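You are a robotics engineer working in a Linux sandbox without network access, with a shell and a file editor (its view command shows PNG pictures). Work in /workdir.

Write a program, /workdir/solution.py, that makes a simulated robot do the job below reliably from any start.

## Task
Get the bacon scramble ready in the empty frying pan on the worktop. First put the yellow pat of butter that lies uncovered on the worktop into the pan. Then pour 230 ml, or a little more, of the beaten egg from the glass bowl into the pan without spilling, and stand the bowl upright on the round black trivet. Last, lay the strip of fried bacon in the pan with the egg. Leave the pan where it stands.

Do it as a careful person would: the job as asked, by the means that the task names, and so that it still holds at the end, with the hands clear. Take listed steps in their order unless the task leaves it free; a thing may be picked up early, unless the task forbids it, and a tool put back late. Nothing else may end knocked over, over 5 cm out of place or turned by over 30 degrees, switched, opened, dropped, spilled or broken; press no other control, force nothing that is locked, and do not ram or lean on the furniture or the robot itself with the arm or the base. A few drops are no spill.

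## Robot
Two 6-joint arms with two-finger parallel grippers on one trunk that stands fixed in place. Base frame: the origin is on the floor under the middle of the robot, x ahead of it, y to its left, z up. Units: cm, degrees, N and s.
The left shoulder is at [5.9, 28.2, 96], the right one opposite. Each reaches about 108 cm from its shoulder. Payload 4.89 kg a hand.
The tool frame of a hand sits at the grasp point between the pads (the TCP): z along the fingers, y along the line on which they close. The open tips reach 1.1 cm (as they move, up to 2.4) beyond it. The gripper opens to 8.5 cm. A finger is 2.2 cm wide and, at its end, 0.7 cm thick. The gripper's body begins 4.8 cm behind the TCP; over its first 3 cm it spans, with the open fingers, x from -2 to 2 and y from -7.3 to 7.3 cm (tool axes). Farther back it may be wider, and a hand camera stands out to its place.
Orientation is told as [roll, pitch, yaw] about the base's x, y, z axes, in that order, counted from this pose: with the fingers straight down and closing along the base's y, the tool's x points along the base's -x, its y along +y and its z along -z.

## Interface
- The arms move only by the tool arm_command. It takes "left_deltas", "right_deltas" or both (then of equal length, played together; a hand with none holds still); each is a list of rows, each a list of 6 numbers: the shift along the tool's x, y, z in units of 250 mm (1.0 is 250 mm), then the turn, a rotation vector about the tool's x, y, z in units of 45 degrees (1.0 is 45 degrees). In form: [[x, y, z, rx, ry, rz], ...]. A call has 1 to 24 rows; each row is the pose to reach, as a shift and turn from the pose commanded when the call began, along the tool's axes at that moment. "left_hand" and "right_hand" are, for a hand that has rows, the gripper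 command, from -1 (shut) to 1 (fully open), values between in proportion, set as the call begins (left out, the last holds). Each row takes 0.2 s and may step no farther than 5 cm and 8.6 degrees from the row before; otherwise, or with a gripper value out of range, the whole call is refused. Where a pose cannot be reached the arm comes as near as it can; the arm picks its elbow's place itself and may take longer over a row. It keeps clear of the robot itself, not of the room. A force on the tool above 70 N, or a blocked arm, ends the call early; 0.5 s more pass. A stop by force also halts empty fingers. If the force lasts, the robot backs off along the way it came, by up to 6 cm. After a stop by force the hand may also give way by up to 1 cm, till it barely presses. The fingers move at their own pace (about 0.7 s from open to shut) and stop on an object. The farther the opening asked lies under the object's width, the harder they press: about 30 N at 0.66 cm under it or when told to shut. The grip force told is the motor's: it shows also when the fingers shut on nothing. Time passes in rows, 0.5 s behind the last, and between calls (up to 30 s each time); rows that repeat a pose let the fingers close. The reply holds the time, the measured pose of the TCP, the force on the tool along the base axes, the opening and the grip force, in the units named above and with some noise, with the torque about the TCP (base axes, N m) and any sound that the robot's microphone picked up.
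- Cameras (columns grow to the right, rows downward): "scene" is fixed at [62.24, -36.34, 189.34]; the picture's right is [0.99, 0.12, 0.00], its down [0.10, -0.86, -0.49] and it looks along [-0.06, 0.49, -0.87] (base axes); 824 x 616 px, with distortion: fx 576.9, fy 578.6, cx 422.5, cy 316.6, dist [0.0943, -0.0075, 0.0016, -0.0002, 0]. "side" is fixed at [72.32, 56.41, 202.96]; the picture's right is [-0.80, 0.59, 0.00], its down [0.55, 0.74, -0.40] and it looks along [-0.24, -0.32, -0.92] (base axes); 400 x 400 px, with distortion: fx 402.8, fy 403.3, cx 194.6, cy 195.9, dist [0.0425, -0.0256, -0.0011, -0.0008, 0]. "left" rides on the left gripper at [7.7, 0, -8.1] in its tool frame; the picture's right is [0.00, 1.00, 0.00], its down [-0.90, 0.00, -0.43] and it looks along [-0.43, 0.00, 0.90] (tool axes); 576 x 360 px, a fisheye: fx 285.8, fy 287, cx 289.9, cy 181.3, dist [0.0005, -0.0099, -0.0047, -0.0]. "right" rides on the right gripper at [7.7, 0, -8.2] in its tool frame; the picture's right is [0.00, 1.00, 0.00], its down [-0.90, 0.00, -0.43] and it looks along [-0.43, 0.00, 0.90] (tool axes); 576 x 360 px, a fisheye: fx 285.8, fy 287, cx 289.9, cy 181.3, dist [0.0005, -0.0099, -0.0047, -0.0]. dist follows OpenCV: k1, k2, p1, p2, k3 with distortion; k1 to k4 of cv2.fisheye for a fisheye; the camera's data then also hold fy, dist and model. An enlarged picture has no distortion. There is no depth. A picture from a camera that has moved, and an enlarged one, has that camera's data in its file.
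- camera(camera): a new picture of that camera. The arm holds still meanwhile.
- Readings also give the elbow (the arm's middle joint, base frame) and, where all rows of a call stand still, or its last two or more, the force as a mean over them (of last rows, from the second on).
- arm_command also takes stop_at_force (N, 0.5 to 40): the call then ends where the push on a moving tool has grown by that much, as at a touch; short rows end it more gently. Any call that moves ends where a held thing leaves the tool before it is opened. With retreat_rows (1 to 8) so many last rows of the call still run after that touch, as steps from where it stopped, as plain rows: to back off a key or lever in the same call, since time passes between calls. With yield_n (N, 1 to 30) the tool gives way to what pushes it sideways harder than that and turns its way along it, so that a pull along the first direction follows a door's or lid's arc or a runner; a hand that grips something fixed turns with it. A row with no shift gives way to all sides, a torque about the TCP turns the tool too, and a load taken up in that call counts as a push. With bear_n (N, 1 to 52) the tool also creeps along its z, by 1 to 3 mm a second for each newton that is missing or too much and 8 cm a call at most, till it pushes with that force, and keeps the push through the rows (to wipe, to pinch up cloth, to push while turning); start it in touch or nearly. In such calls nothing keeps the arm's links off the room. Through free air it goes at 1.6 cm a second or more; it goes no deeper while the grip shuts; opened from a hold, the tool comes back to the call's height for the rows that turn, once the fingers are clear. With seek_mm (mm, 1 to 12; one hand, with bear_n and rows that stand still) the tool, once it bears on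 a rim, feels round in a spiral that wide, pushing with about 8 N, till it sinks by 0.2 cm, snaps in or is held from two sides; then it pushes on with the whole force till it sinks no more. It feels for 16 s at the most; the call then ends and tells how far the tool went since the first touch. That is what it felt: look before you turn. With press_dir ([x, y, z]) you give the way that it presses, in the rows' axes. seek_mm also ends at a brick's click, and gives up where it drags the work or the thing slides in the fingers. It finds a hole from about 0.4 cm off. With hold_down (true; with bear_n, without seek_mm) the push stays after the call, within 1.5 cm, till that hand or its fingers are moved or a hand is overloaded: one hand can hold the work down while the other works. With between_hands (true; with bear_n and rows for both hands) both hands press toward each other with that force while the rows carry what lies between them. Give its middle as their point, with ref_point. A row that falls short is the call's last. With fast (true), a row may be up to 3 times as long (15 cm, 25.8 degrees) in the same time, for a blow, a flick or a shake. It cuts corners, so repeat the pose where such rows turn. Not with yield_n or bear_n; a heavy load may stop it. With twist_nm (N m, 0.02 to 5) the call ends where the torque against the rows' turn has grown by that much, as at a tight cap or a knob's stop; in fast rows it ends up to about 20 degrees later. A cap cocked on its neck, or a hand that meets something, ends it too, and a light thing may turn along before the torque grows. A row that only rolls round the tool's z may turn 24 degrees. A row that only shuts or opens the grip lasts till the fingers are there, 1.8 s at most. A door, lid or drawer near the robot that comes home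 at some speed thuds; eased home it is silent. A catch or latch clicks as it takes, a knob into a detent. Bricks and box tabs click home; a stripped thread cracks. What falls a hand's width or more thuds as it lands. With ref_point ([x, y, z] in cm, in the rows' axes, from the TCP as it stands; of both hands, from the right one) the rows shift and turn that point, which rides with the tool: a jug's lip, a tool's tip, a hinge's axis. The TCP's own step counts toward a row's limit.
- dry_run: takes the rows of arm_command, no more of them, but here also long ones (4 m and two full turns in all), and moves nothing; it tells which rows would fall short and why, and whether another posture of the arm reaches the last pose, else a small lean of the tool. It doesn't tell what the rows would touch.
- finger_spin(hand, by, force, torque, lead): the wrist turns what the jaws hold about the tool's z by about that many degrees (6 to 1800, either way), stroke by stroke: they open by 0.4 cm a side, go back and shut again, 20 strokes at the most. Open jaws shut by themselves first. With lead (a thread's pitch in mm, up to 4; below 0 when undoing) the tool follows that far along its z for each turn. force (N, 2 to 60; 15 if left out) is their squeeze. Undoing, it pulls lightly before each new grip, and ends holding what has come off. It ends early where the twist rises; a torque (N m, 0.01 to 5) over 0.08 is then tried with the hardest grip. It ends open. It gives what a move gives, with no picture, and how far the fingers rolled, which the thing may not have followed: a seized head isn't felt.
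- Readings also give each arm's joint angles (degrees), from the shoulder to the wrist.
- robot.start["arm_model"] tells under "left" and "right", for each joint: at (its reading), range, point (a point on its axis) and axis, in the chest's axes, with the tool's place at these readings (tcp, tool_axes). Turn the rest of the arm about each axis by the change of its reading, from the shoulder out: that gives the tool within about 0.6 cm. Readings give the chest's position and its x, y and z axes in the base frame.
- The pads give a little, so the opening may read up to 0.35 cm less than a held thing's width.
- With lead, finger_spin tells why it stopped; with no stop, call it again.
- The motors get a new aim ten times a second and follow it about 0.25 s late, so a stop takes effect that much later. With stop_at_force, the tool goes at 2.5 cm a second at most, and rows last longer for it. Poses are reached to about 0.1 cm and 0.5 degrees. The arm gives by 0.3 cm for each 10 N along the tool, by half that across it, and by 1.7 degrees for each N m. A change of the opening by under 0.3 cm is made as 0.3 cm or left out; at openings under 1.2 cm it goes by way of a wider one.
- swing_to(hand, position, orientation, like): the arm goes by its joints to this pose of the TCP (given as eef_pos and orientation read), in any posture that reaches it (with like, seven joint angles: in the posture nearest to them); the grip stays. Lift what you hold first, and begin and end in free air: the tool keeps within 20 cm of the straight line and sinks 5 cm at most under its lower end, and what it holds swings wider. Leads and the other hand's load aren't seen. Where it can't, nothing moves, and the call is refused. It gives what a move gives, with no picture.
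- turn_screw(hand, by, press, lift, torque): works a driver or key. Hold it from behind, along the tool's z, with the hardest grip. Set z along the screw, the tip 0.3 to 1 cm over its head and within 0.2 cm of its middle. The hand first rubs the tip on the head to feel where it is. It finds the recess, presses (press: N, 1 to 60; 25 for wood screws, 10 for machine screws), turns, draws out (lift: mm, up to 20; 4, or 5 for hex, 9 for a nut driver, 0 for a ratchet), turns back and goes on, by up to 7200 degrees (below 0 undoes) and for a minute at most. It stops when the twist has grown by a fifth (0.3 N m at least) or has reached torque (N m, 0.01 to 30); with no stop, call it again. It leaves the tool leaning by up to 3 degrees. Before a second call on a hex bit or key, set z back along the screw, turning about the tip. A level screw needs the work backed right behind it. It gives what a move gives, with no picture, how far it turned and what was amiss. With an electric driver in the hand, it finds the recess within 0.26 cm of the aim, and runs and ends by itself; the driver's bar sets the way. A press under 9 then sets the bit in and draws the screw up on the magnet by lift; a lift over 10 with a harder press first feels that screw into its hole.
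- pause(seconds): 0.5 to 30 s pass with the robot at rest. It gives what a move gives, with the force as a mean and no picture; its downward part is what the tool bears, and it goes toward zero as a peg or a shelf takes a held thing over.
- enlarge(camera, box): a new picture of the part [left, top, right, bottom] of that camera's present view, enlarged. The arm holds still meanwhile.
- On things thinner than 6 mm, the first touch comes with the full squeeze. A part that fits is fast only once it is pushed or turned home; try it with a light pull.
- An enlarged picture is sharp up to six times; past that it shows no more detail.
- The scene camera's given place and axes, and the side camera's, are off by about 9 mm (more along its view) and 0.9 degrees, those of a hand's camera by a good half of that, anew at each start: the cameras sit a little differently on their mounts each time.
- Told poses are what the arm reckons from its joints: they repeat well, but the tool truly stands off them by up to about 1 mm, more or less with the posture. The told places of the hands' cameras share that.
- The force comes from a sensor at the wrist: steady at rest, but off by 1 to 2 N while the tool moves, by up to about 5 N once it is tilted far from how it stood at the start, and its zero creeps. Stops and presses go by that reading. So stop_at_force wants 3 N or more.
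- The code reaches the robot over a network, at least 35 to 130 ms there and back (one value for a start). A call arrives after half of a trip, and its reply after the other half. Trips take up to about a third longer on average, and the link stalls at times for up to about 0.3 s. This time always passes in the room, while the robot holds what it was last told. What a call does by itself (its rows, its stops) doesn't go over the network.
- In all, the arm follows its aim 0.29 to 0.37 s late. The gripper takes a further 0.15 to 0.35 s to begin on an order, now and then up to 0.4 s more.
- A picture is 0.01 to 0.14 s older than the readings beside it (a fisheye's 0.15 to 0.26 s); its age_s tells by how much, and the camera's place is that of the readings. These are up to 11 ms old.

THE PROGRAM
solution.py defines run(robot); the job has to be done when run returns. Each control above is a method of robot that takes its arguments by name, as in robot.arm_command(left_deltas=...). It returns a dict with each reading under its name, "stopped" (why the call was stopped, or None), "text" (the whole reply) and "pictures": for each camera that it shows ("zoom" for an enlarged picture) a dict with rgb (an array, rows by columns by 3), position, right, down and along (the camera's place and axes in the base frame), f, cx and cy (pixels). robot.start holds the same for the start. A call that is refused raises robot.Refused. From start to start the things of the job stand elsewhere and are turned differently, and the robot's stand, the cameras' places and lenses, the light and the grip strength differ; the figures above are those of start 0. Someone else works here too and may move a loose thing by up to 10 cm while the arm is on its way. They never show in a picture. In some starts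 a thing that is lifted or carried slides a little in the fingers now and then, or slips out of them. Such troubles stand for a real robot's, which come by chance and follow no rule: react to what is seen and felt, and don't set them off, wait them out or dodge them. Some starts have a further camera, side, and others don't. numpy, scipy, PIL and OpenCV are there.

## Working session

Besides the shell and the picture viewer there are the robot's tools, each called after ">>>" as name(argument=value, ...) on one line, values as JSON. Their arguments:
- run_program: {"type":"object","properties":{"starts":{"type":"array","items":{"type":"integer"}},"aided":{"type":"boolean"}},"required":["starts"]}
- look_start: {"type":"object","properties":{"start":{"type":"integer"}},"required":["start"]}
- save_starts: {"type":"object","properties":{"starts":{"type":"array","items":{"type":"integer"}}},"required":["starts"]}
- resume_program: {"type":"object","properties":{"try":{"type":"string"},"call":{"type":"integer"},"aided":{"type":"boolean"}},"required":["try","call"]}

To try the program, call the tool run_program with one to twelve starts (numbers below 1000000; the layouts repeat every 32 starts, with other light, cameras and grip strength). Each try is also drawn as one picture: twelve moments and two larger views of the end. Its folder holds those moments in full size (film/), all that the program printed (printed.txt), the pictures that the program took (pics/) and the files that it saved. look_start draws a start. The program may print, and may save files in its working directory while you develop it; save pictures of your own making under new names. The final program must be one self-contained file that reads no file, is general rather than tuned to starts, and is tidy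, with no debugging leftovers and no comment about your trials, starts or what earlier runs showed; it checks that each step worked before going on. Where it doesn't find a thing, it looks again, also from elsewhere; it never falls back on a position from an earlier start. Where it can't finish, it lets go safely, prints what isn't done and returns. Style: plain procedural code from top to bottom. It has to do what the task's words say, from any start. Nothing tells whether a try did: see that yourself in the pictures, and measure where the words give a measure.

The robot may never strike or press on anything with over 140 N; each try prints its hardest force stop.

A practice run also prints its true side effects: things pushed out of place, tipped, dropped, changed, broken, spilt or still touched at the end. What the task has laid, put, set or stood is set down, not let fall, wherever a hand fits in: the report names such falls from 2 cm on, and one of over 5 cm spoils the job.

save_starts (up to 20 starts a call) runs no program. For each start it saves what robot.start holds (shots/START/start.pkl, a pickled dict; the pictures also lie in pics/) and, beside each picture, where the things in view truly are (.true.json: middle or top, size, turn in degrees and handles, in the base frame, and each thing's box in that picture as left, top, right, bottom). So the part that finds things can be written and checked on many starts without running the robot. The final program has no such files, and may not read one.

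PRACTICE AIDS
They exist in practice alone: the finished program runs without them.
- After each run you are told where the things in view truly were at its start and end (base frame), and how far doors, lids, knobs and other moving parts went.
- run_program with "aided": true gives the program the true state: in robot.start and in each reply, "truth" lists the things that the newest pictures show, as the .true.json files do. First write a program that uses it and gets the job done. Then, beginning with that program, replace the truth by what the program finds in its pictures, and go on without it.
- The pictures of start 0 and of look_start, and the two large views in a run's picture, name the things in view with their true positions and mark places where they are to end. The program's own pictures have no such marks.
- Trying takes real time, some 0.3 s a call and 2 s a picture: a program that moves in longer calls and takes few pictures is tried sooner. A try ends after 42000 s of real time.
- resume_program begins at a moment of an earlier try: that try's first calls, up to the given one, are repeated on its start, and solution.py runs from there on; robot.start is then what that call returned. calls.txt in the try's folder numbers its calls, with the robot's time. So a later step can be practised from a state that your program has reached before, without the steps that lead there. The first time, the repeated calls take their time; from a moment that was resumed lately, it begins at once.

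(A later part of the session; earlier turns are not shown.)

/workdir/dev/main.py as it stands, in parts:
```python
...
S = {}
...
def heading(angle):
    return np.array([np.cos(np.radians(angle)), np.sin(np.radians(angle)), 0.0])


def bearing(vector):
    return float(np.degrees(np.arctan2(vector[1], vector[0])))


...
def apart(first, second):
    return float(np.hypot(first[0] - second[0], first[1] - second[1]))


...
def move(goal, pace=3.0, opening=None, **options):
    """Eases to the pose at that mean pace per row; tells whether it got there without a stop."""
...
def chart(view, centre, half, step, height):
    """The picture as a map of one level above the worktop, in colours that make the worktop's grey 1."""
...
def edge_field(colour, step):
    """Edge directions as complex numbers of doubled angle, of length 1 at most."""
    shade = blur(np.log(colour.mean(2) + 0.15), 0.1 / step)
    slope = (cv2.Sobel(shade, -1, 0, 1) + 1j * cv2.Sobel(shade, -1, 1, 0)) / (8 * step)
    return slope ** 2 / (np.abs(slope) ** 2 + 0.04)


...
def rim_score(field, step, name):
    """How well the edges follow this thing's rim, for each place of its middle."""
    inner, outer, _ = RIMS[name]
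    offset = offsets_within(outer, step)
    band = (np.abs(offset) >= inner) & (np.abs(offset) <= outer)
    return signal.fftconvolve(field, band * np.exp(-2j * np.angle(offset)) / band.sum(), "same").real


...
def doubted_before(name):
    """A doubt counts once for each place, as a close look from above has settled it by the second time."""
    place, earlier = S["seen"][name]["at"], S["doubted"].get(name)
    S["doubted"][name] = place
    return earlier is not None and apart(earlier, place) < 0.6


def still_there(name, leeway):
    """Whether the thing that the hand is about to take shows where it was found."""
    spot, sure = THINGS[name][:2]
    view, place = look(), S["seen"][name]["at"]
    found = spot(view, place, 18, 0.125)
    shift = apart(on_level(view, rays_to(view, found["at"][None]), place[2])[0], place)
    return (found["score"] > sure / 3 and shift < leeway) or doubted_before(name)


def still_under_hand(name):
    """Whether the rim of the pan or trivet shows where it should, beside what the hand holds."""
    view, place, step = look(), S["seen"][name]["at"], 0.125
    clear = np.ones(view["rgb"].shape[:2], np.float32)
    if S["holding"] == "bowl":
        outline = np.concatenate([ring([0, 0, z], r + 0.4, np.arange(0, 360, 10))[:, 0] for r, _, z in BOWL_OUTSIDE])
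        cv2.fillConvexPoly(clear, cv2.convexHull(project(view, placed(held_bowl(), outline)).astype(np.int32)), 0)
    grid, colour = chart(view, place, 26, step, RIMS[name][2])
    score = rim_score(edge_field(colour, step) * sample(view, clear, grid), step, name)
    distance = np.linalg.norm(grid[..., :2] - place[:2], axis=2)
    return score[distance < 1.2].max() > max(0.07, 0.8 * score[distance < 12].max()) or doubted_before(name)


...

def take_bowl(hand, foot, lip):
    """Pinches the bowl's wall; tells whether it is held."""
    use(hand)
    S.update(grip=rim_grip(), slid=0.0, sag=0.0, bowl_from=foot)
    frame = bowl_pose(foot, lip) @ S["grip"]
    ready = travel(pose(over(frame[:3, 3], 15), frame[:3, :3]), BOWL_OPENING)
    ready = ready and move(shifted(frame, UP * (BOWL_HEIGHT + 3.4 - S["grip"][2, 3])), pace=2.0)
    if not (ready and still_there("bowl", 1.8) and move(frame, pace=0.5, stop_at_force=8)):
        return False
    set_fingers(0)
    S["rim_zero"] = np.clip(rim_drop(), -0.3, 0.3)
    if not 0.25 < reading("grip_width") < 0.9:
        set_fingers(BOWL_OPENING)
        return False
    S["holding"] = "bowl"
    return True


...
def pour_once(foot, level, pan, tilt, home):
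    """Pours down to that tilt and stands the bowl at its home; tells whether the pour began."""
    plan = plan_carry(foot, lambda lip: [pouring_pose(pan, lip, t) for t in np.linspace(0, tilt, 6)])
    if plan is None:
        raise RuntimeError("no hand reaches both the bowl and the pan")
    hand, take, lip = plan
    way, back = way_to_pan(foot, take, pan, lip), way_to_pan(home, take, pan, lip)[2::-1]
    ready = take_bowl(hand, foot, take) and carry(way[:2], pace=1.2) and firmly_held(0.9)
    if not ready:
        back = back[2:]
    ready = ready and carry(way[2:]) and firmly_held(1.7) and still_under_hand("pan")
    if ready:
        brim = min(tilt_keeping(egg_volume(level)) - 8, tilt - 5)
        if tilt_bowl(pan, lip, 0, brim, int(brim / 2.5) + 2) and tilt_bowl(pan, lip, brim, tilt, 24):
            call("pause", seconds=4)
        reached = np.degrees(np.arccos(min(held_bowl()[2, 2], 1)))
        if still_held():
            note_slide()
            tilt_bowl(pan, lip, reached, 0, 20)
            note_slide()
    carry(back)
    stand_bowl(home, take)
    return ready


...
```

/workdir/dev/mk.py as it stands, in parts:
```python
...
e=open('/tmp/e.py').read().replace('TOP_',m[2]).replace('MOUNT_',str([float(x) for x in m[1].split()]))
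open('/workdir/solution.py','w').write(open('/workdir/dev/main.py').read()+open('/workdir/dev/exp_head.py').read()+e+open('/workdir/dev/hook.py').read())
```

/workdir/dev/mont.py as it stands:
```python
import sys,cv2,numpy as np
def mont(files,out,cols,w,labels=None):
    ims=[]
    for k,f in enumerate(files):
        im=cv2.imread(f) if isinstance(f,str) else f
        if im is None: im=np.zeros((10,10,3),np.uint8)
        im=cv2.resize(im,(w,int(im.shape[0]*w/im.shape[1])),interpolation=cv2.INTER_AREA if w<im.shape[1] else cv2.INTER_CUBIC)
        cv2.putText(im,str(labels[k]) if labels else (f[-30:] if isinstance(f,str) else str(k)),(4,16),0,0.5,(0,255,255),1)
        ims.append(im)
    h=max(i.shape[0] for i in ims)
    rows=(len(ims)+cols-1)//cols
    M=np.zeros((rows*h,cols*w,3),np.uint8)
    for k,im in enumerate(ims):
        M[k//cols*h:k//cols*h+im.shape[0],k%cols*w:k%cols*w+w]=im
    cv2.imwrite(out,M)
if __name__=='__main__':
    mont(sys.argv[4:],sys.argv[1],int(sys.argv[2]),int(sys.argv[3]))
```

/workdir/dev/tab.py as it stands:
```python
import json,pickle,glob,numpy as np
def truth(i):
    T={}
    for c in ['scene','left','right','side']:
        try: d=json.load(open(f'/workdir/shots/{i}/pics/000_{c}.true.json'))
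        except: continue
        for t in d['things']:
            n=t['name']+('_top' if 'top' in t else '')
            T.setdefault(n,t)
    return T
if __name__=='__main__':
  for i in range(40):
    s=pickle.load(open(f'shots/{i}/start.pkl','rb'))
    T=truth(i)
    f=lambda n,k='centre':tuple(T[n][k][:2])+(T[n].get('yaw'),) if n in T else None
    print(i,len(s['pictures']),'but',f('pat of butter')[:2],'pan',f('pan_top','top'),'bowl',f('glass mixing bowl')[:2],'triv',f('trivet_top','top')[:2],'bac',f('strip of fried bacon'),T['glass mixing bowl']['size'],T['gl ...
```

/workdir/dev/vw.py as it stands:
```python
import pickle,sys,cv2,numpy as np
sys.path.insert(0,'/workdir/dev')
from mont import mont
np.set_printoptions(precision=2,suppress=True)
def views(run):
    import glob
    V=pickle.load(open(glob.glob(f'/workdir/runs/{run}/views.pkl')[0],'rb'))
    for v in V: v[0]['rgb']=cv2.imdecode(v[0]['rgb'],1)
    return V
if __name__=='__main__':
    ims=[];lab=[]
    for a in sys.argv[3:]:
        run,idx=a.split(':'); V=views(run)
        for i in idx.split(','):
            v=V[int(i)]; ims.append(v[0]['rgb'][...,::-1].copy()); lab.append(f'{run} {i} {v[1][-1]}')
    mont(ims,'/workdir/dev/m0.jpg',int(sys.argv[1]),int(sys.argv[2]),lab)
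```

```bash
cd /workdir/dev
cat > moved.py <<'E'
import glob,re,sys,numpy as np
from tab import truth
K={'pan':('pan_top','top'),'trivet':('trivet_top','top'),'bowl':('glass mixing bowl','centre'),'butter':('pat of butter','centre'),'bacon':('strip of fried bacon','centre')}
n=0
for r in sorted(glob.glob('/workdir/runs/*/trace.txt')):
    name=r.split('/')[-2]
    if name[:3] not in sys.argv[1:]: continue
    T=truth(int(name.split('start')[1])%32); n+=1; done=set()
    for l in open(r):
        m=re.match(r'(\d+) find (\w+) \[\s*(\S+)\s+(\S+?)\s*\]',l)
        if 'there' in l and 'False' in l: print(name,l.strip())
        if ' there ' in l: done.add(l.split()[2])
        if m and m[2] not in done:
            t=T[K[m[2]][0]][K[m[2]][1]]; d=np.hypot(float(m[3])-t[0],float(m[4])-t[1])
            if d>1.2: print(name,l[:50].strip(),'true at start',t[:2]); done.add(m[2])
print(n,'tries')
E
python3 moved.py 009 011 015 021 029
```

```text
009_start15 161 find butter [68.35 36.98] s 0.74 a -78 err [-0 true at start [58.0, 0.0]
009_start15 364 find bowl [ 51.84 -42.72] s 0.99 a -45 err [-0 true at start [78.0, 10.0]
009_start24 158 find butter [60.21 35.53] s 0.76 a -4 err [ 0. true at start [58.0, -5.0]
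009_start24 362 find bowl [ 56.38 -35.06] s 1. a -90 err [-0.0 true at start [86.0, 15.8]
009_start29 138 find butter [59.75 43.31] s 0.84 a -90 err [ 0 true at start [58.0, 0.0]
009_start29 337 find bowl [ 52.94 -13.62] s 1. a -90 err [-0.1 true at start [78.0, 10.0]
009_start5 165 find butter [59.32 47.05] s 0.75 a -7 err [ 0. true at start [53.0, -5.0]
009_start5 392 find bacon [53.82  5.2 ] s 0.98 a 81 err [0.02 true at start [46.4, -9.7]
009_start5 465 find bowl [ 47.56 -23.31] s 1. a -90 err [-0.0 true at start [79.5, 14.8]
011_start0 147 find butter [63.32 43.49] s 0.77 a -84 err  #1 true at start [58.0, 0.0]
011_start0 339 find bowl [ 52.32 -18.72] s 0.98 a -90 err  #4 true at start [78.0, 10.0]
011_start0 465 find bacon [58.88 24.08] s 0.93 a 164 err  #54 true at start [51.6, 8.8]
011_start0 512 find pan [63.   36.62] s 0.69 a 0 err  #62 true at start [63.3, 37.9]
011_start1 143 find butter [62.55 42.38] s 0.77 a -84 err  #1 true at start [53.0, 0.0]
011_start1 343 find bowl [ 46.58 -27.8 ] s 1.02 a -90 err  #4 true at start [74.9, 12.3]
011_start3 199 find butter [68.58 48.75] s 0.77 a -90 err  #2 true at start [58.0, 5.0]
011_start3 399 find bowl [ 58.19 -21.7 ] s 0.99 a -90 err  #5 true at start [83.4, 17.1]
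011_start7 137 find butter [67.87 37.33] s 0.79 a -90 err  #1 true at start [58.0, -5.0]
011_start7 342 find bowl [ 49.3  -20.07] s 0.98 a -90 err  #4 true at start [78.0, 5.0]
015_start5 421 find bacon [46.29 -6.29] s 0.94 a -5 err  #51 true at start [46.4, -9.7]
35 tries
```

```bash
cd /workdir; cat > /tmp/fake.py <<'E'

_N = {}
def _n(k): _N[k] = _N.get(k, 0) + 1; return _N[k]
def _sh(name, d): S["seen"][name]["at"] = S["seen"][name]["at"] + d
_l, _po, _c = lay_in_pan, pour_once, carry_bowl_to
def lay_in_pan(name, thing, goal):
    k = _n(name)
    if k == 1: _sh(name, np.array([-2., -6, 0]))
    if k == 2: d = np.array([-5., 5, 0]); _sh("pan", d); goal = goal + d
    return _l(name, thing, goal)
def pour_once(foot, level, pan, tilt, home):
    k = _n("pour")
    if k == 1: d = np.array([-7., -2, 0]); _sh("bowl", d); foot = foot + d; home = home + d
    if k == 2: d = np.array([-4., 6, 0]); _sh("pan", d); pan = pan + d
    return _po(foot, level, pan, tilt, home)
def carry_bowl_to(foot, goal, onto=None):
    if _n("carry") == 1: d = np.array([2., 7, 0]); _sh("trivet", d); goal = goal + d
    return _c(foot, goal, onto)
E
cat dev/main.py /tmp/fake.py dev/hook.py > solution.py
```

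```text
(no output)
```

>>> run_program(starts=[4,6])

```text
start 4: the program ran to its end; ended at 1052 s after 631 calls; force stops 0; side effects: none; picture: runs/031_start4/film.png
truly, at the start (base frame, cm): pat of butter middle [58.0, -5.0, 91.7]; pan top [68.0, 30.0, 91.4], turned 90.0 degrees; glass mixing bowl middle [78.0, 5.0, 94.8], turned -90.0 degrees; frying pan middle [68.0, 39.5, 95.2], turned 90.0 degrees; trivet top [51.4, -39.1, 92.8], turned -161.0 degrees; strip of fried bacon middle [47.8, -2.3, 91.3], turned -46.0 degrees; trivet middle [51.4, -39.1, 91.9], turned -161.0 degrees
truly, at the end (base frame, cm): pat of butter middle [67.0, 39.8, 93.1]; pan top [66.4, 34.9, 91.4], turned 87.0 degrees; glass mixing bowl middle [51.4, -39.4, 96.6], turned -93.0 degrees; frying pan middle [67.0, 44.4, 95.2], turned 87.0 degrees; trivet top [51.4, -39.1, 92.8], turned -161.0 degrees; strip of fried bacon middle [66.4, 32.0, 91.7], turned 5.0 degrees
truly, parts that move: toaster browning dial turns from 0 (shut) to 250 (open) degrees: 100 at the start, 100 to 100 on the way, 100 at the end; top drawer slides from 0 (shut) to 630 (open) mm: 0 at the start, 0 to 0 on the way, 0 at the end; toaster lever slides from 0 (shut) to 76 (open) mm: -0 at the start, -0 to -0 on the way, -0 at the end; egg carton lid turns from 0 (shut) to 150 (open) degrees: -0 at the start, -0 to -0 on the way, -0 at the end; toaster cancel button slides from 0 (shut) to 2 (open) mm: -0 at the start, -0 to -0 on the way, -0 at the end; range oven dial turns from 0 (shut) to 260 (open) degrees: 0 at the start, 0 to 0 on the way, 0 at the end
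Done: put the butter in the pan
Egg poured: 252 ml
Done: pour the egg
Done: stand the bowl on the trivet
Done: lay the bacon in the pan

start 6: the program ran to its end; ended at 974 s after 632 calls; force stops 0; side effects: none; picture: runs/031_start6/film.png
truly, at the start (base frame, cm): pat of butter middle [58.0, 0.0, 91.7]; pan top [61.3, 41.2, 91.4], turned 74.0 degrees; glass mixing bowl middle [78.0, 10.0, 94.8], turned -90.0 degrees; frying pan middle [63.9, 50.4, 95.2], turned 74.0 degrees; trivet top [54.1, -27.4, 92.8], turned -132.0 degrees; strip of fried bacon middle [50.7, 12.1, 91.3], turned 166.0 degrees
truly, at the end (base frame, cm): pat of butter middle [59.2, 49.7, 93.1]; pan top [59.1, 45.8, 91.4], turned 71.0 degrees; glass mixing bowl middle [54.2, -27.6, 96.6], turned -97.0 degrees; frying pan middle [62.2, 54.8, 95.2], turned 71.0 degrees; trivet top [54.1, -27.4, 92.8], turned -132.0 degrees; strip of fried bacon middle [59.2, 42.2, 91.7], turned -175.0 degrees
truly, parts that move: toaster browning dial turns from 0 (shut) to 250 (open) degrees: 100 at the start, 100 to 100 on the way, 100 at the end; top drawer slides from 0 (shut) to 630 (open) mm: 0 at the start, 0 to 0 on the way, 0 at the end; egg carton lid turns from 0 (shut) to 150 (open) degrees: -0 at the start, -0 to -0 on the way, -0 at the end; toaster lever slides from 0 (shut) to 76 (open) mm: -0 at the start, -0 to -0 on the way, -0 at the end; toaster cancel button slides from 0 (shut) to 2 (open) mm: -0 at the start, -0 to -0 on the way, -0 at the end; second drawer slides from 0 (shut) to 630 (open) mm: 0 at the start, 0 to 0 on the way, 0 at the end; range oven dial turns from 0 (shut) to 260 (open) degrees: 0 at the start, 0 to 0 on the way, 0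 at the end; left base cupboard door turns from 0 (shut) to 108 (open) degrees: 0 at the start, 0 to 0 on the way, 0 at the end
Done: put the butter in the pan
Egg poured: 253 ml
Done: pour the egg
Done: stand the bowl on the trivet
Done: lay the bacon in the pan
```

```bash
cd /workdir/dev; cat > /tmp/p1.py <<'E'
import sys,glob,numpy as np; sys.path.insert(0,'/workdir/dev'); import main as M
from vw import views
from main import *
out=[]
for r in sorted(glob.glob('/workdir/runs/021*')+glob.glob('/workdir/runs/015*')+glob.glob('/workdir/runs/029*')):
    r=r.split('/')[-1]
    for v in views(r):
        if 'still_there' in v[1] and 'pour_once' in v[1]:
            S.update(top=v[6]); pan,bowl=v[5]['pan'],v[5]['bowl']; step=0.125
            grid,colour=chart(v[0],pan,26,step,4.8)
            inside=cv2.erode((colour.max(2)>0).astype(np.uint8),np.ones((9,9)))
            sc=rim_score(edge_field(colour,step)*inside,step,'pan'); d=np.linalg.norm(grid[...,:2]-pan[:2],axis=2)
            out.append('%s d%.0f %.2f/%.2f'%(r.split('start')[1],apart(pan,bowl),sc[d<1.2].max(),sc[(d<12)&(d>2.5)].max())); break
print(' | '.join(out))
E
python3 /tmp/p1.py
```

```text
10 d28 0.33/0.19 | 12 d33 0.18/0.11 | 13 d38 0.08/0.06 | 14 d30 0.36/0.16 | 17 d24 0.31/0.16 | 2 d36 0.18/0.11 | 5 d32 0.17/0.11 | 9 d35 0.20/0.10 | 18 d27 0.33/0.18 | 19 d28 0.32/0.18 | 20 d27 0.18/0.09 | 21 d27 0.32/0.14 | 22 d27 0.33/0.17 | 23 d30 0.39/0.15 | 25 d25 0.33/0.16 | 26 d23 0.44/0.16 | 27 d33 0.25/0.14 | 28 d27 0.30/0.20 | 30 d29 0.31/0.16 | 16 d31 0.34/0.13 | 18 d27 0.32/0.18 | 28 d27 0.31/0.19 | 3 d28 0.28/0.12 | 30 d29 0.32/0.15 | 31 d27 0.30/0.16
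```

```bash
cd /workdir/dev; cat > /tmp/ed.py <<'E'
s=open('/workdir/dev/main.py').read()
def rep(a,b,n=1):
    global s
    assert s.count(a)==n,(s.count(a),a)
    s=s.replace(a,b)
s=s.replace('still_under_hand','rim_in_place')
rep('''    """A doubt counts once for each place, as a close look from above has settled it by the second time."""
    place, earlier = S["seen"][name]["at"], S["doubted"].get(name)
    S["doubted"][name] = place
''','''    """A doubt counts once for each place and load, as a close look from above has settled it by the second time."""
    place, earlier = S["seen"][name]["at"], S["doubted"].get((name, S["holding"]))
    S["doubted"][name, S["holding"]] = place
''')
rep('''    clear = np.ones(view["rgb"].shape[:2], np.float32)
''','''    clear = np.zeros(view["rgb"].shape[:2], np.float32)
    clear[6:-6, 6:-6] = 1
''')
rep('''def take_bowl(hand, foot, lip):
    """Pinches the bowl's wall; tells whether it is held."""''','''def take_bowl(hand, foot, lip, bound_for=None):
    """Pinches the bowl's wall, unless it or the thing that it is bound for has been moved; tells whether it is held."""''')
rep('''    if not (ready and still_there("bowl", 1.8) and move(frame, pace=0.5, stop_at_force=8)):
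''','''    ready = ready and still_there("bowl", 1.8) and (bound_for is None or rim_in_place(bound_for))
    if not (ready and move(frame, pace=0.5, stop_at_force=8)):
''')
rep('ready = take_bowl(hand, foot, take) and','ready = take_bowl(hand, foot, take, bound_for="pan") and')
open('/workdir/dev/main.py','w').write(s)
h=open('/workdir/dev/hook.py').read().replace('still_under_hand','rim_in_place'); open('/workdir/dev/hook.py','w').write(h)
E
python3 /tmp/ed.py; cat > /tmp/p2.py <<'E'
import sys,glob,numpy as np; sys.path.insert(0,'/workdir/dev'); import main as M
from vw import views
from main import *
M.doubted_before=lambda n: False
R={}
for r in sorted(glob.glob('/workdir/runs/021*')+glob.glob('/workdir/runs/015*')+glob.glob('/workdir/runs/029*')):
    r=r.split('/')[-1]
    for v in views(r):
        pre='still_there' in v[1] and 'pour_once' in v[1]
        if not (pre or 'still_under_hand' in v[1]): continue
        name='trivet' if 'carry_bowl_to' in v[1] else 'pan'
        hold=None if pre else 'butter' if 'lay_in_pan' in v[1] else 'bowl'
        M.look=lambda: v[0]; M.tool=lambda: v[2]
        away=heading(bearing(v[5][name]-v[5]['bowl']))
        for d in (0,3,6,9):
            S.update(top=v[6],holding=hold,grip=v[3],seen={name:{'at':v[5][name]+away*d}})
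            ok=bool(M.rim_in_place(name)); R.setdefault((name,hold,d),[]).append(ok)
            if d==0 and not ok: print('doubt',r,name,hold)
print({k:'%d/%d'%(sum(v),len(v)) for k,v in R.items()})
E
python3 /tmp/p2.py | tr -d "'"
```

```text
{(pan, butter, 0): 49/49, (pan, butter, 3): 0/49, (pan, butter, 6): 0/49, (pan, butter, 9): 0/49, (pan, None, 0): 27/27, (pan, None, 3): 0/27, (pan, None, 6): 0/27, (pan, None, 9): 0/27, (pan, bowl, 0): 24/24, (pan, bowl, 3): 0/24, (pan, bowl, 6): 0/24, (pan, bowl, 9): 0/24, (trivet, bowl, 0): 24/24, (trivet, bowl, 3): 0/24, (trivet, bowl, 6): 0/24, (trivet, bowl, 9): 0/24}
```

```bash
cd /workdir/dev; python3 - <<'E'
import ast,re
s=open('main.py').read(); t=ast.parse(s)
top=[n.name for n in t.body if isinstance(n,ast.FunctionDef)]+[x.id for n in t.body if isinstance(n,ast.Assign) for x in ast.walk(n.targets[0]) if isinstance(x,ast.Name)]
print('unused top', [n for n in top if len(re.findall(r'\b'+n+r'\b',s))<2])
for f in [n for n in t.body if isinstance(n,ast.FunctionDef)]:
    loads={x.id for x in ast.walk(f) if isinstance(x,ast.Name) and isinstance(x.ctx,ast.Load)}
    stores={x.id for x in ast.walk(f) if isinstance(x,ast.Name) and isinstance(x.ctx,ast.Store)}|{a.arg for a in ast.walk(f) if isinstance(a,ast.arg)}
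    if stores-loads-{'_'}: print(f.name,stores-loads)
    import builtins
    und=loads-stores-set(top)-set(dir(builtins))-{'np','cv2','ndimage','optimize','signal','Rotation'}-{n.name for n in ast.walk(f) if isinstance(n,(ast.FunctionDef,ast.ExceptHandler))}
    if und: print('undefined',f.name,und)
print(max(map(len,s.split('\n'))), s.count('\n'))
E
cp main.py main_v4.py; cp main.py ../solution.py
```

```text
unused top ['run']
spot_bowl {'short'}
144 1148
```

>>> run_program(starts=[100,101,102,103,104,105,106,107,108,109,110,111])

```text
start 100: the program ran to its end; ended at 532 s after 311 calls; force stops 0; side effects: none; picture: runs/032_start100/film.png
truly, at the start (base frame, cm): pat of butter middle [58.0, -5.0, 91.7]; pan top [68.0, 30.0, 91.4], turned 90.0 degrees; glass mixing bowl middle [78.0, 5.0, 94.8], turned -90.0 degrees; frying pan middle [68.0, 39.5, 95.2], turned 90.0 degrees; trivet top [51.4, -39.1, 92.8], turned -161.0 degrees; strip of fried bacon middle [47.8, -2.3, 91.3], turned -46.0 degrees; trivet middle [51.4, -39.1, 91.9], turned -161.0 degrees
truly, at the end (base frame, cm): pat of butter middle [68.0, 33.5, 93.1]; pan top [68.0, 30.0, 91.4], turned 90.0 degrees; glass mixing bowl middle [51.4, -39.2, 96.6], turned -97.0 degrees; frying pan middle [68.0, 39.5, 95.2], turned 90.0 degrees; trivet top [51.4, -39.1, 92.8], turned -161.0 degrees; strip of fried bacon middle [68.0, 25.9, 91.7], turned 5.0 degrees
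truly, parts that move: toaster browning dial turns from 0 (shut) to 250 (open) degrees: 100 at the start, 100 to 100 on the way, 100 at the end; top drawer slides from 0 (shut) to 630 (open) mm: 0 at the start, 0 to 0 on the way, 0 at the end; toaster lever slides from 0 (shut) to 76 (open) mm: -0 at the start, -0 to -0 on the way, -0 at the end; egg carton lid turns from 0 (shut) to 150 (open) degrees: -0 at the start, -0 to -0 on the way, -0 at the end; toaster cancel button slides from 0 (shut) to 2 (open) mm: -0 at the start, -0 to -0 on the way, -0 at the end; range oven dial turns from 0 (shut) to 260 (open) degrees: 0 at the start, 0 to 0 on the way, 0 at the end
Done: put the butter in the pan
Egg poured: 254 ml
Done: pour the egg
Done: stand the bowl on the trivet
Done: lay the bacon in the pan

start 101: the program ran to its end; ended at 507 s after 319 calls; force stops 0; side effects: none; picture: runs/032_start101/film.png
truly, at the start (base frame, cm): pat of butter middle [53.0, -5.0, 91.7]; pan top [58.4, 38.2, 91.4], turned 91.0 degrees; glass mixing bowl middle [79.5, 14.8, 94.8], turned -10.0 degrees; frying pan middle [58.2, 47.7, 95.2], turned 91.0 degrees; trivet top [47.5, -23.3, 92.8], turned -177.0 degrees; strip of fried bacon middle [46.4, -9.7, 91.3], turned -6.0 degrees; trivet middle [47.5, -23.3, 91.9], turned -177.0 degrees; whisk middle [75.0, -9.9, 93.0], turned 159.0 degrees; slice of thick bread middle [74.5, -31.0, 93.8]
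truly, at the end (base frame, cm): pat of butter middle [58.4, 43.3, 92.1]; pan top [58.4, 38.2, 91.4], turned 91.0 degrees; glass mixing bowl middle [47.7, -23.4, 96.6], turned -9.0 degrees; frying pan middle [58.2, 47.7, 95.2], turned 91.0 degrees; trivet top [47.5, -23.3, 92.8], turned -177.0 degrees; strip of fried bacon middle [58.3, 35.7, 91.7], turned 6.0 degrees; dish cloth middle [51.0, -75.3, 91.1], its own corners [[38.9, -65.8, 91.1], [41.0, -86.2, 91.1], [61.7, -84.2, 91.5], [59.6, -63.9, 91.1]], 100% lying open; range oven dial middle [42.2, 73.5, 85.3], turned to 0.0 degrees (shut 0.0, open 260.0)
truly, parts that move: toaster browning dial turns from 0 (shut) to 250 (open) degrees: 100 at the start, 100 to 100 on the way, 100 at the end; toaster cancel button slides from 0 (shut) to 2 (open) mm: -0 at the start, -0 to -0 on the way, -0 at the end; top drawer slides from 0 (shut) to 630 (open) mm: 0 at the start, 0 to 0 on the way, 0 at the end; toaster lever slides from 0 (shut) to 76 (open) mm: -0 at the start, -0 to -0 on the way, -0 at the end; egg carton lid turns from 0 (shut) to 150 (open) degrees: -0 at the start, -0 to -0 on the way, -0 at the end; range oven dial turns from 0 (shut) to 260 (open) degrees: 0 at the start, 0 to 0 on the way, 0 at the end; range front right knob turns from 0 (shut) to 160 (open) degrees: 0 at the start, 0 to 0 on the way, 0 at the end
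Done: put the butter in the pan
Egg poured: 252 ml
Done: pour the egg
Done: stand the bowl on the trivet
Done: lay the bacon in the pan

start 102: the program ran to its end; ended at 458 s after 293 calls; force stops 0; side effects: none; picture: runs/032_start102/film.png
truly, at the start (base frame, cm): pat of butter middle [58.0, 0.0, 91.7]; pan top [61.3, 41.2, 91.4], turned 74.0 degrees; glass mixing bowl middle [78.0, 10.0, 94.8], turned -90.0 degrees; frying pan middle [63.9, 50.4, 95.2], turned 74.0 degrees; trivet top [54.1, -27.4, 92.8], turned -132.0 degrees; strip of fried bacon middle [50.7, 12.1, 91.3], turned 166.0 degrees
truly, at the end (base frame, cm): pat of butter middle [61.1, 45.0, 93.1]; pan top [61.3, 41.2, 91.4], turned 74.0 degrees; glass mixing bowl middle [54.0, -27.6, 96.6], turned -89.0 degrees; frying pan middle [63.9, 50.4, 95.2], turned 74.0 degrees; trivet top [54.1, -27.4, 92.8], turned -132.0 degrees; strip of fried bacon middle [61.4, 37.3, 91.7], turned -173.0 degrees
truly, parts that move: toaster browning dial turns from 0 (shut) to 250 (open) degrees: 100 at the start, 100 to 100 on the way, 100 at the end; top drawer slides from 0 (shut) to 630 (open) mm: 0 at the start, 0 to 0 on the way, 0 at the end; egg carton lid turns from 0 (shut) to 150 (open) degrees: -0 at the start, -0 to -0 on the way, -0 at the end; toaster lever slides from 0 (shut) to 76 (open) mm: -0 at the start, -0 to -0 on the way, -0 at the end; toaster cancel button slides from 0 (shut) to 2 (open) mm: -0 at the start, -0 to -0 on the way, -0 at the end; second drawer slides from 0 (shut) to 630 (open) mm: 0 at the start, 0 to 0 on the way, 0 at the end; range oven dial turns from 0 (shut) to 260 (open) degrees: 0 at the start, 0 to 0 on the way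, 0 at the end
Done: put the butter in the pan
Egg poured: 254 ml
Done: pour the egg
Done: stand the bowl on the trivet
Done: lay the bacon in the pan

start 103: the program ran to its end; ended at 438 s after 291 calls; force stops 0; side effects: none; picture: runs/032_start103/film.png
truly, at the start (base frame, cm): pat of butter middle [58.0, -5.0, 91.7]; pan top [68.0, 31.1, 91.4], turned 179.0 degrees; glass mixing bowl middle [78.0, 5.0, 94.8], turned -90.0 degrees; frying pan middle [58.5, 31.3, 95.2], turned 179.0 degrees; trivet top [49.4, -19.9, 92.8], turned 91.0 degrees; strip of fried bacon middle [57.9, 6.1, 91.3], turned 63.0 degrees; trivet middle [49.4, -19.9, 91.9], turned 91.0 degrees
truly, at the end (base frame, cm): pat of butter middle [67.9, 35.0, 93.1]; pan top [68.0, 31.1, 91.4], turned 179.0 degrees; glass mixing bowl middle [49.3, -20.1, 96.6], turned -89.0 degrees; frying pan middle [58.5, 31.3, 95.2], turned 179.0 degrees; trivet top [49.4, -19.9, 92.8], turned 91.0 degrees; strip of fried bacon middle [67.9, 27.3, 91.7], turned 5.0 degrees
truly, parts that move: toaster browning dial turns from 0 (shut) to 250 (open) degrees: 100 at the start, 100 to 100 on the way, 100 at the end; top drawer slides from 0 (shut) to 630 (open) mm: 0 at the start, 0 to 0 on the way, 0 at the end; toaster lever slides from 0 (shut) to 76 (open) mm: -0 at the start, -0 to -0 on the way, -0 at the end; egg carton lid turns from 0 (shut) to 150 (open) degrees: -0 at the start, -0 to -0 on the way, -0 at the end; toaster cancel button slides from 0 (shut) to 2 (open) mm: -0 at the start, -0 to -0 on the way, -0 at the end; second drawer slides from 0 (shut) to 630 (open) mm: 0 at the start, 0 to 0 on the way, 0 at the end; range oven dial turns from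 0 (shut) to 260 (open) degrees: 0 at the start, 0 to 0 on the way, 0 at the end
Done: put the butter in the pan
Egg poured: 254 ml
Done: pour the egg
Done: stand the bowl on the trivet
Done: lay the bacon in the pan

start 104: the program ran to its end; ended at 520 s after 330 calls; force stops 0; side effects: none; picture: runs/032_start104/film.png
truly, at the start (base frame, cm): pat of butter middle [53.0, -5.0, 91.7]; pan top [59.2, 35.7, 91.4], turned 100.0 degrees; glass mixing bowl middle [75.4, 9.2, 94.8], turned 95.0 degrees; frying pan middle [57.6, 45.1, 95.2], turned 100.0 degrees; trivet top [49.7, -35.6, 92.8], turned -12.0 degrees; strip of fried bacon middle [42.3, -4.9, 91.3], turned 107.0 degrees; trivet middle [49.7, -35.6, 91.9], turned -12.0 degrees
truly, at the end (base frame, cm): pat of butter middle [59.1, 40.9, 92.1]; pan top [59.2, 35.7, 91.4], turned 100.0 degrees; glass mixing bowl middle [50.0, -35.7, 96.6], turned 98.0 degrees; frying pan middle [57.6, 45.1, 95.2], turned 100.0 degrees; trivet top [49.7, -35.6, 92.8], turned -12.0 degrees; strip of fried bacon middle [59.3, 33.4, 91.7], turned -174.0 degrees; dish cloth middle [51.0, -75.3, 91.1], its own corners [[38.9, -65.8, 91.1], [41.0, -86.2, 91.1], [61.7, -84.2, 91.5], [59.6, -63.9, 91.1]], 100% lying open; range oven dial middle [42.2, 73.5, 85.3], turned to 0.0 degrees (shut 0.0, open 260.0)
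truly, parts that move: toaster browning dial turns from 0 (shut) to 250 (open) degrees: 100 at the start, 100 to 100 on the way, 100 at the end; top drawer slides from 0 (shut) to 630 (open) mm: 0 at the start, 0 to 0 on the way, 0 at the end; toaster lever slides from 0 (shut) to 76 (open) mm: -0 at the start, -0 to -0 on the way, -0 at the end; egg carton lid turns from 0 (shut) to 150 (open) degrees: -0 at the start, -0 to -0 on the way, -0 at the end; toaster cancel button slides from 0 (shut) to 2 (open) mm: -0 at the start, -0 to -0 on the way, -0 at the end; range oven dial turns from 0 (shut) to 260 (open) degrees: 0 at the start, 0 to 0 on the way, 0 at the end
Done: put the butter in the pan
Egg poured: 246 ml
Done: pour the egg
Done: stand the bowl on the trivet
Done: lay the bacon in the pan

start 105: the program ran to its end; ended at 450 s after 286 calls; force stops 0; side effects: none; picture: runs/032_start105/film.png
truly, at the start (base frame, cm): pat of butter middle [53.0, 5.0, 91.7]; pan top [50.3, 44.9, 91.4], turned 60.0 degrees; glass mixing bowl middle [71.0, 17.2, 94.8], turned -86.0 degrees; frying pan middle [55.1, 53.2, 95.2], turned 60.0 degrees; trivet top [44.4, -31.7, 92.8], turned -79.0 degrees; strip of fried bacon middle [42.7, 5.5, 91.3], turned 113.0 degrees; trivet middle [44.4, -31.7, 91.9], turned -79.0 degrees
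truly, at the end (base frame, cm): pat of butter middle [50.2, 48.5, 93.2]; pan top [50.3, 44.9, 91.4], turned 60.0 degrees; glass mixing bowl middle [44.3, -31.9, 96.6], turned -83.0 degrees; frying pan middle [55.1, 53.2, 95.2], turned 60.0 degrees; trivet top [44.4, -31.7, 92.8], turned -79.0 degrees; strip of fried bacon middle [50.3, 40.9, 91.7], turned -175.0 degrees; dish cloth middle [51.0, -65.4, 91.1], its own corners [[38.9, -55.8, 91.1], [41.0, -76.2, 91.1], [61.7, -74.2, 91.5], [59.6, -53.9, 91.1]], 100% lying open
truly, parts that move: toaster browning dial turns from 0 (shut) to 250 (open) degrees: 100 at the start, 100 to 100 on the way, 100 at the end; top drawer slides from 0 (shut) to 630 (open) mm: 0 at the start, 0 to 0 on the way, 0 at the end; toaster cancel button slides from 0 (shut) to 2 (open) mm: -0 at the start, -0 to -0 on the way, -0 at the end; toaster lever slides from 0 (shut) to 76 (open) mm: -0 at the start, -0 to -0 on the way, -0 at the end; egg carton lid turns from 0 (shut) to 150 (open) degrees: -0 at the start, -0 to -0 on the way, -0 at the end; range oven dial turns from 0 (shut) to 260 (open) degrees: 0 at the start, 0 to 0 on the way, 0 at the end; second drawer slides from 0 (shut) to 630 (open) mm: 0 at the start, 0 to 0 on the way, 0 at the end; left base cupboard door turns from 0 (shut) to 108 (open) degrees: 0 at the start, 0 to 0 on the way, 0 at the end
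Done: put the butter in the pan
Egg poured: 251 ml
Done: pour the egg
Done: stand the bowl on the trivet
Done: lay the bacon in the pan

start 106: the program ran to its end; ended at 507 s after 316 calls; force stops 0; side effects: none; picture: runs/032_start106/film.png
truly, at the start (base frame, cm): pat of butter middle [58.0, 0.0, 91.7]; pan top [68.9, 40.2, 91.4], turned 91.0 degrees; glass mixing bowl middle [72.4, 12.6, 94.8], turned -88.0 degrees; frying pan middle [68.8, 49.7, 95.2], turned 91.0 degrees; trivet top [50.1, -39.5, 92.8], turned 87.0 degrees; strip of fried bacon middle [48.2, -5.4, 91.3], turned 3.0 degrees; trivet middle [50.1, -39.5, 91.9], turned 87.0 degrees
truly, at the end (base frame, cm): pat of butter middle [68.9, 44.0, 93.1]; pan top [68.9, 40.2, 91.4], turned 91.0 degrees; glass mixing bowl middle [50.1, -39.8, 96.6], turned -87.0 degrees; frying pan middle [68.8, 49.7, 95.2], turned 91.0 degrees; trivet top [50.1, -39.5, 92.8], turned 87.0 degrees; strip of fried bacon middle [68.8, 36.3, 91.7], turned 6.0 degrees
truly, parts that move: toaster browning dial turns from 0 (shut) to 250 (open) degrees: 100 at the start, 100 to 100 on the way, 100 at the end; top drawer slides from 0 (shut) to 630 (open) mm: 0 at the start, 0 to 0 on the way, 0 at the end; egg carton lid turns from 0 (shut) to 150 (open) degrees: -0 at the start, -0 to -0 on the way, -0 at the end; toaster lever slides from 0 (shut) to 76 (open) mm: -0 at the start, -0 to -0 on the way, -0 at the end; toaster cancel button slides from 0 (shut) to 2 (open) mm: -0 at the start, -0 to -0 on the way, -0 at the end; range oven dial turns from 0 (shut) to 260 (open) degrees: 0 at the start, 0 to 0 on the way, 0 at the end; left base cupboard door turns from 0 (shut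) to 108 (open) degrees: 0 at the start, 0 to 0 on the way, 0 at the end; second drawer slides from 0 (shut) to 630 (open) mm: 0 at the start, 0 to 0 on the way, 0 at the end
Done: put the butter in the pan
Egg poured: 252 ml
Done: pour the egg
Done: stand the bowl on the trivet
Done: lay the bacon in the pan

start 107: the program ran to its end; ended at 463 s after 300 calls; force stops 0; side effects: none; picture: runs/032_start107/film.png
truly, at the start (base frame, cm): pat of butter middle [58.0, 0.0, 91.7]; pan top [59.5, 40.5, 91.4], turned 63.0 degrees; glass mixing bowl middle [76.5, 12.1, 94.8], turned 93.0 degrees; frying pan middle [63.9, 49.0, 95.2], turned 63.0 degrees; trivet top [51.9, -15.6, 92.8], turned -26.0 degrees; strip of fried bacon middle [59.6, 12.1, 91.3], turned 101.0 degrees; trivet middle [51.9, -15.6, 91.9], turned -26.0 degrees
truly, at the end (base frame, cm): pat of butter middle [59.5, 45.4, 92.1]; pan top [59.5, 40.5, 91.4], turned 63.0 degrees; glass mixing bowl middle [52.1, -15.8, 96.6], turned 100.0 degrees; frying pan middle [63.9, 49.0, 95.2], turned 63.0 degrees; trivet top [51.9, -15.6, 92.8], turned -26.0 degrees; strip of fried bacon middle [59.6, 37.9, 91.7], turned -175.0 degrees
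truly, parts that move: toaster browning dial turns from 0 (shut) to 250 (open) degrees: 100 at the start, 100 to 100 on the way, 100 at the end; top drawer slides from 0 (shut) to 630 (open) mm: 0 at the start, 0 to 0 on the way, 0 at the end; toaster cancel button slides from 0 (shut) to 2 (open) mm: -0 at the start, -0 to -0 on the way, -0 at the end; egg carton lid turns from 0 (shut) to 150 (open) degrees: -0 at the start, -0 to -0 on the way, -0 at the end; toaster lever slides from 0 (shut) to 76 (open) mm: -0 at the start, -0 to -0 on the way, -0 at the end; range oven dial turns from 0 (shut) to 260 (open) degrees: 0 at the start, 0 to 0 on the way, 0 at the end; second drawer slides from 0 (shut) to 630 (open) mm: 0 at the start, 0 to 0 on the way, 0 at the end
Done: put the butter in the pan
Egg poured: 252 ml
Done: pour the egg
Done: stand the bowl on the trivet
Done: lay the bacon in the pan

start 108: the program ran to its end; ended at 460 s after 296 calls; force stops 0; side effects: none; picture: runs/032_start108/film.png
truly, at the start (base frame, cm): pat of butter middle [53.0, 0.0, 91.7]; pan top [57.0, 43.2, 91.4], turned 98.0 degrees; glass mixing bowl middle [76.5, 16.1, 94.8], turned -72.0 degrees; frying pan middle [55.6, 52.6, 95.2], turned 98.0 degrees; trivet top [53.9, -27.9, 92.8], turned -177.0 degrees; strip of fried bacon middle [44.4, -10.5, 91.3], turned -175.0 degrees
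truly, at the end (base frame, cm): pat of butter middle [57.0, 49.6, 93.1]; pan top [57.0, 43.2, 91.4], turned 98.0 degrees; glass mixing bowl middle [53.9, -28.1, 96.6], turned -73.0 degrees; frying pan middle [55.6, 52.6, 95.2], turned 98.0 degrees; trivet top [53.9, -27.9, 92.8], turned -177.0 degrees; strip of fried bacon middle [57.0, 42.2, 91.7], turned -173.0 degrees; dish cloth middle [51.0, -70.4, 91.1], its own corners [[38.9, -60.8, 91.1], [41.0, -81.2, 91.1], [61.7, -79.2, 91.5], [59.6, -58.9, 91.1]], 100% lying open
truly, parts that move: toaster browning dial turns from 0 (shut) to 250 (open) degrees: 100 at the start, 100 to 100 on the way, 100 at the end; top drawer slides from 0 (shut) to 630 (open) mm: 0 at the start, 0 to 0 on the way, 0 at the end; toaster lever slides from 0 (shut) to 76 (open) mm: -0 at the start, -0 to -0 on the way, -0 at the end; egg carton lid turns from 0 (shut) to 150 (open) degrees: -0 at the start, -0 to -0 on the way, -0 at the end; toaster cancel button slides from 0 (shut) to 2 (open) mm: -0 at the start, -0 to -0 on the way, -0 at the end; second drawer slides from 0 (shut) to 630 (open) mm: 0 at the start, 0 to 0 on the way, 0 at the end; range oven dial turns from 0 (shut) to 260 (open) degrees: 0 at the start, 0 to 0 on the way, 0 at the end; range front right knob turns from 0 (shut) to 160 (open) degrees: 0 at the start, 0 to 0 on the way, 0 at the end
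Done: put the butter in the pan
Egg poured: 256 ml
Done: pour the egg
Done: stand the bowl on the trivet
Done: lay the bacon in the pan

start 109: the program ran to its end; ended at 507 s after 316 calls; force stops 0; side effects: none; picture: runs/032_start109/film.png
truly, at the start (base frame, cm): pat of butter middle [58.0, 5.0, 91.7]; pan top [54.6, 45.0, 91.4], turned 63.0 degrees; glass mixing bowl middle [78.0, 15.0, 94.8], turned -90.0 degrees; frying pan middle [58.9, 53.5, 95.2], turned 63.0 degrees; trivet top [51.2, -18.0, 92.8], turned -85.0 degrees; strip of fried bacon middle [48.0, 13.7, 91.3], turned -102.0 degrees; trivet middle [51.2, -18.0, 91.9], turned -85.0 degrees
truly, at the end (base frame, cm): pat of butter middle [54.8, 50.1, 92.1]; pan top [54.6, 45.0, 91.4], turned 63.0 degrees; glass mixing bowl middle [51.2, -18.1, 96.6], turned -97.0 degrees; frying pan middle [58.9, 53.5, 95.2], turned 63.0 degrees; trivet top [51.2, -18.0, 92.8], turned -85.0 degrees; strip of fried bacon middle [54.6, 42.7, 91.7], turned -175.0 degrees
truly, parts that move: top drawer slides from 0 (shut) to 630 (open) mm: 0 at the start, 0 to 0 on the way, 0 at the end; toaster browning dial turns from 0 (shut) to 250 (open) degrees: 100 at the start, 100 to 100 on the way, 100 at the end; egg carton lid turns from 0 (shut) to 150 (open) degrees: -0 at the start, -0 to -0 on the way, -0 at the end; toaster lever slides from 0 (shut) to 76 (open) mm: -0 at the start, -0 to -0 on the way, -0 at the end; toaster cancel button slides from 0 (shut) to 2 (open) mm: -0 at the start, -0 to -0 on the way, -0 at the end; range oven dial turns from 0 (shut) to 260 (open) degrees: 0 at the start, 0 to 0 on the way, 0 at the end; second drawer slides from 0 (shut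) to 630 (open) mm: 0 at the start, 0 to 0 on the way, 0 at the end
Done: put the butter in the pan
Egg poured: 245 ml
Done: pour the egg
Done: stand the bowl on the trivet
Done: lay the bacon in the pan

start 110: the program ran to its end; ended at 463 s after 301 calls; force stops 0; side effects: none; picture: runs/032_start110/film.png
truly, at the start (base frame, cm): pat of butter middle [53.0, -5.0, 91.7]; pan top [64.9, 40.2, 91.4], turned 175.0 degrees; glass mixing bowl middle [75.9, 12.8, 94.8], turned 124.0 degrees; frying pan middle [55.4, 41.1, 95.2], turned 175.0 degrees; trivet top [46.6, -34.7, 92.8], turned -12.0 degrees; strip of fried bacon middle [51.6, -14.9, 91.3], turned 115.0 degrees; trivet middle [46.6, -34.7, 91.9], turned -12.0 degrees
truly, at the end (base frame, cm): pat of butter middle [64.8, 43.7, 93.1]; pan top [64.9, 40.2, 91.4], turned 175.0 degrees; glass mixing bowl middle [46.4, -34.3, 96.6], turned 126.0 degrees; frying pan middle [55.4, 41.1, 95.2], turned 175.0 degrees; trivet top [46.6, -34.7, 92.8], turned -12.0 degrees; strip of fried bacon middle [64.9, 36.2, 91.7], turned -174.0 degrees; dish cloth middle [51.0, -75.3, 91.1], its own corners [[38.9, -65.8, 91.1], [41.0, -86.2, 91.1], [61.7, -84.2, 91.5], [59.6, -63.9, 91.1]], 100% lying open; range oven dial middle [42.2, 73.5, 85.3], turned to 0.0 degrees (shut 0.0, open 260.0)
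truly, parts that move: toaster browning dial turns from 0 (shut) to 250 (open) degrees: 100 at the start, 100 to 100 on the way, 100 at the end; top drawer slides from 0 (shut) to 630 (open) mm: 0 at the start, 0 to 0 on the way, 0 at the end; toaster lever slides from 0 (shut) to 76 (open) mm: -0 at the start, -0 to -0 on the way, -0 at the end; egg carton lid turns from 0 (shut) to 150 (open) degrees: -0 at the start, -0 to -0 on the way, -0 at the end; toaster cancel button slides from 0 (shut) to 2 (open) mm: -0 at the start, -0 to -0 on the way, -0 at the end; second drawer slides from 0 (shut) to 630 (open) mm: 0 at the start, 0 to 0 on the way, 0 at the end; range oven dial turns from 0 (shut) to 260 (open) degrees: 0 at the start, 0 to 0 on the way, 0 at the end; range front right knob turns from 0 (shut) to 160 (open) degrees: 0 at the start, 0 to 0 on the way, 0 at the end
Done: put the butter in the pan
Egg poured: 257 ml
Done: pour the egg
Done: stand the bowl on the trivet
Done: lay the bacon in the pan

start 111: the program ran to its end; ended at 514 s after 319 calls; force stops 0; side effects: none; picture: runs/032_start111/film.png
truly, at the start (base frame, cm): pat of butter middle [58.0, 0.0, 91.7]; pan top [68.0, 35.0, 91.4], turned 90.0 degrees; glass mixing bowl middle [78.0, 10.0, 94.8], turned -90.0 degrees; frying pan middle [68.0, 44.5, 95.2], turned 90.0 degrees; trivet top [51.8, -42.8, 92.8], turned -14.0 degrees; strip of fried bacon middle [61.2, 10.4, 91.3], turned 178.0 degrees
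truly, at the end (base frame, cm): pat of butter middle [67.9, 39.5, 92.1]; pan top [68.0, 35.0, 91.4], turned 90.0 degrees; glass mixing bowl middle [51.9, -42.9, 96.6], turned -91.0 degrees; frying pan middle [68.0, 44.5, 95.2], turned 90.0 degrees; trivet top [51.8, -42.8, 92.8], turned -14.0 degrees; strip of fried bacon middle [68.2, 31.9, 91.7], turned -174.0 degrees
truly, parts that move: toaster browning dial turns from 0 (shut) to 250 (open) degrees: 100 at the start, 100 to 100 on the way, 100 at the end; top drawer slides from 0 (shut) to 630 (open) mm: 0 at the start, 0 to 0 on the way, 0 at the end; egg carton lid turns from 0 (shut) to 150 (open) degrees: -0 at the start, -0 to -0 on the way, -0 at the end; toaster cancel button slides from 0 (shut) to 2 (open) mm: -0 at the start, -0 to -0 on the way, -0 at the end; toaster lever slides from 0 (shut) to 76 (open) mm: -0 at the start, -0 to -0 on the way, -0 at the end; range oven dial turns from 0 (shut) to 260 (open) degrees: 0 at the start, 0 to 0 on the way, 0 at the end
Done: put the butter in the pan
Egg poured: 255 ml
Done: pour the egg
Done: stand the bowl on the trivet
Done: lay the bacon in the pan
```

```bash
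cd /workdir; cmp solution.py dev/main_v4.py && echo same; for d in runs/032_*; do echo -n "${d##*start}:$(grep -c ' camera' $d/calls.txt) "; done; echo; head -c 300 runs/032_start100/calls.txt | head -3; ls runs/032_start100/pics | sed -n '1,4p'; cd dev; python3 - <<'E'
import cv2,numpy as np
ims=[]
for s in range(100,112):
    im=cv2.imread(f'/workdir/runs/032_start{s}/film.png')[600:,50:590]; im=cv2.resize(im,None,fx=0.6,fy=0.6,interpolation=cv2.INTER_AREA); cv2.putText(im,str(s),(2,20),0,0.7,(0,0,255),2); ims.append(im)
cv2.imwrite('m0.jpg',np.vstack([np.hstack(ims[i:i+4]) for i in (0,4,8)]))
E
```

```text
same
100:60 101:61 102:56 103:56 104:60 105:56 106:60 107:56 108:56 109:68 110:56 111:60 
1 4.3 s arm_command
2 7.5 s arm_command
3 8.6 s pause
000_left.json
000_left.png
000_right.json
000_right.png
```

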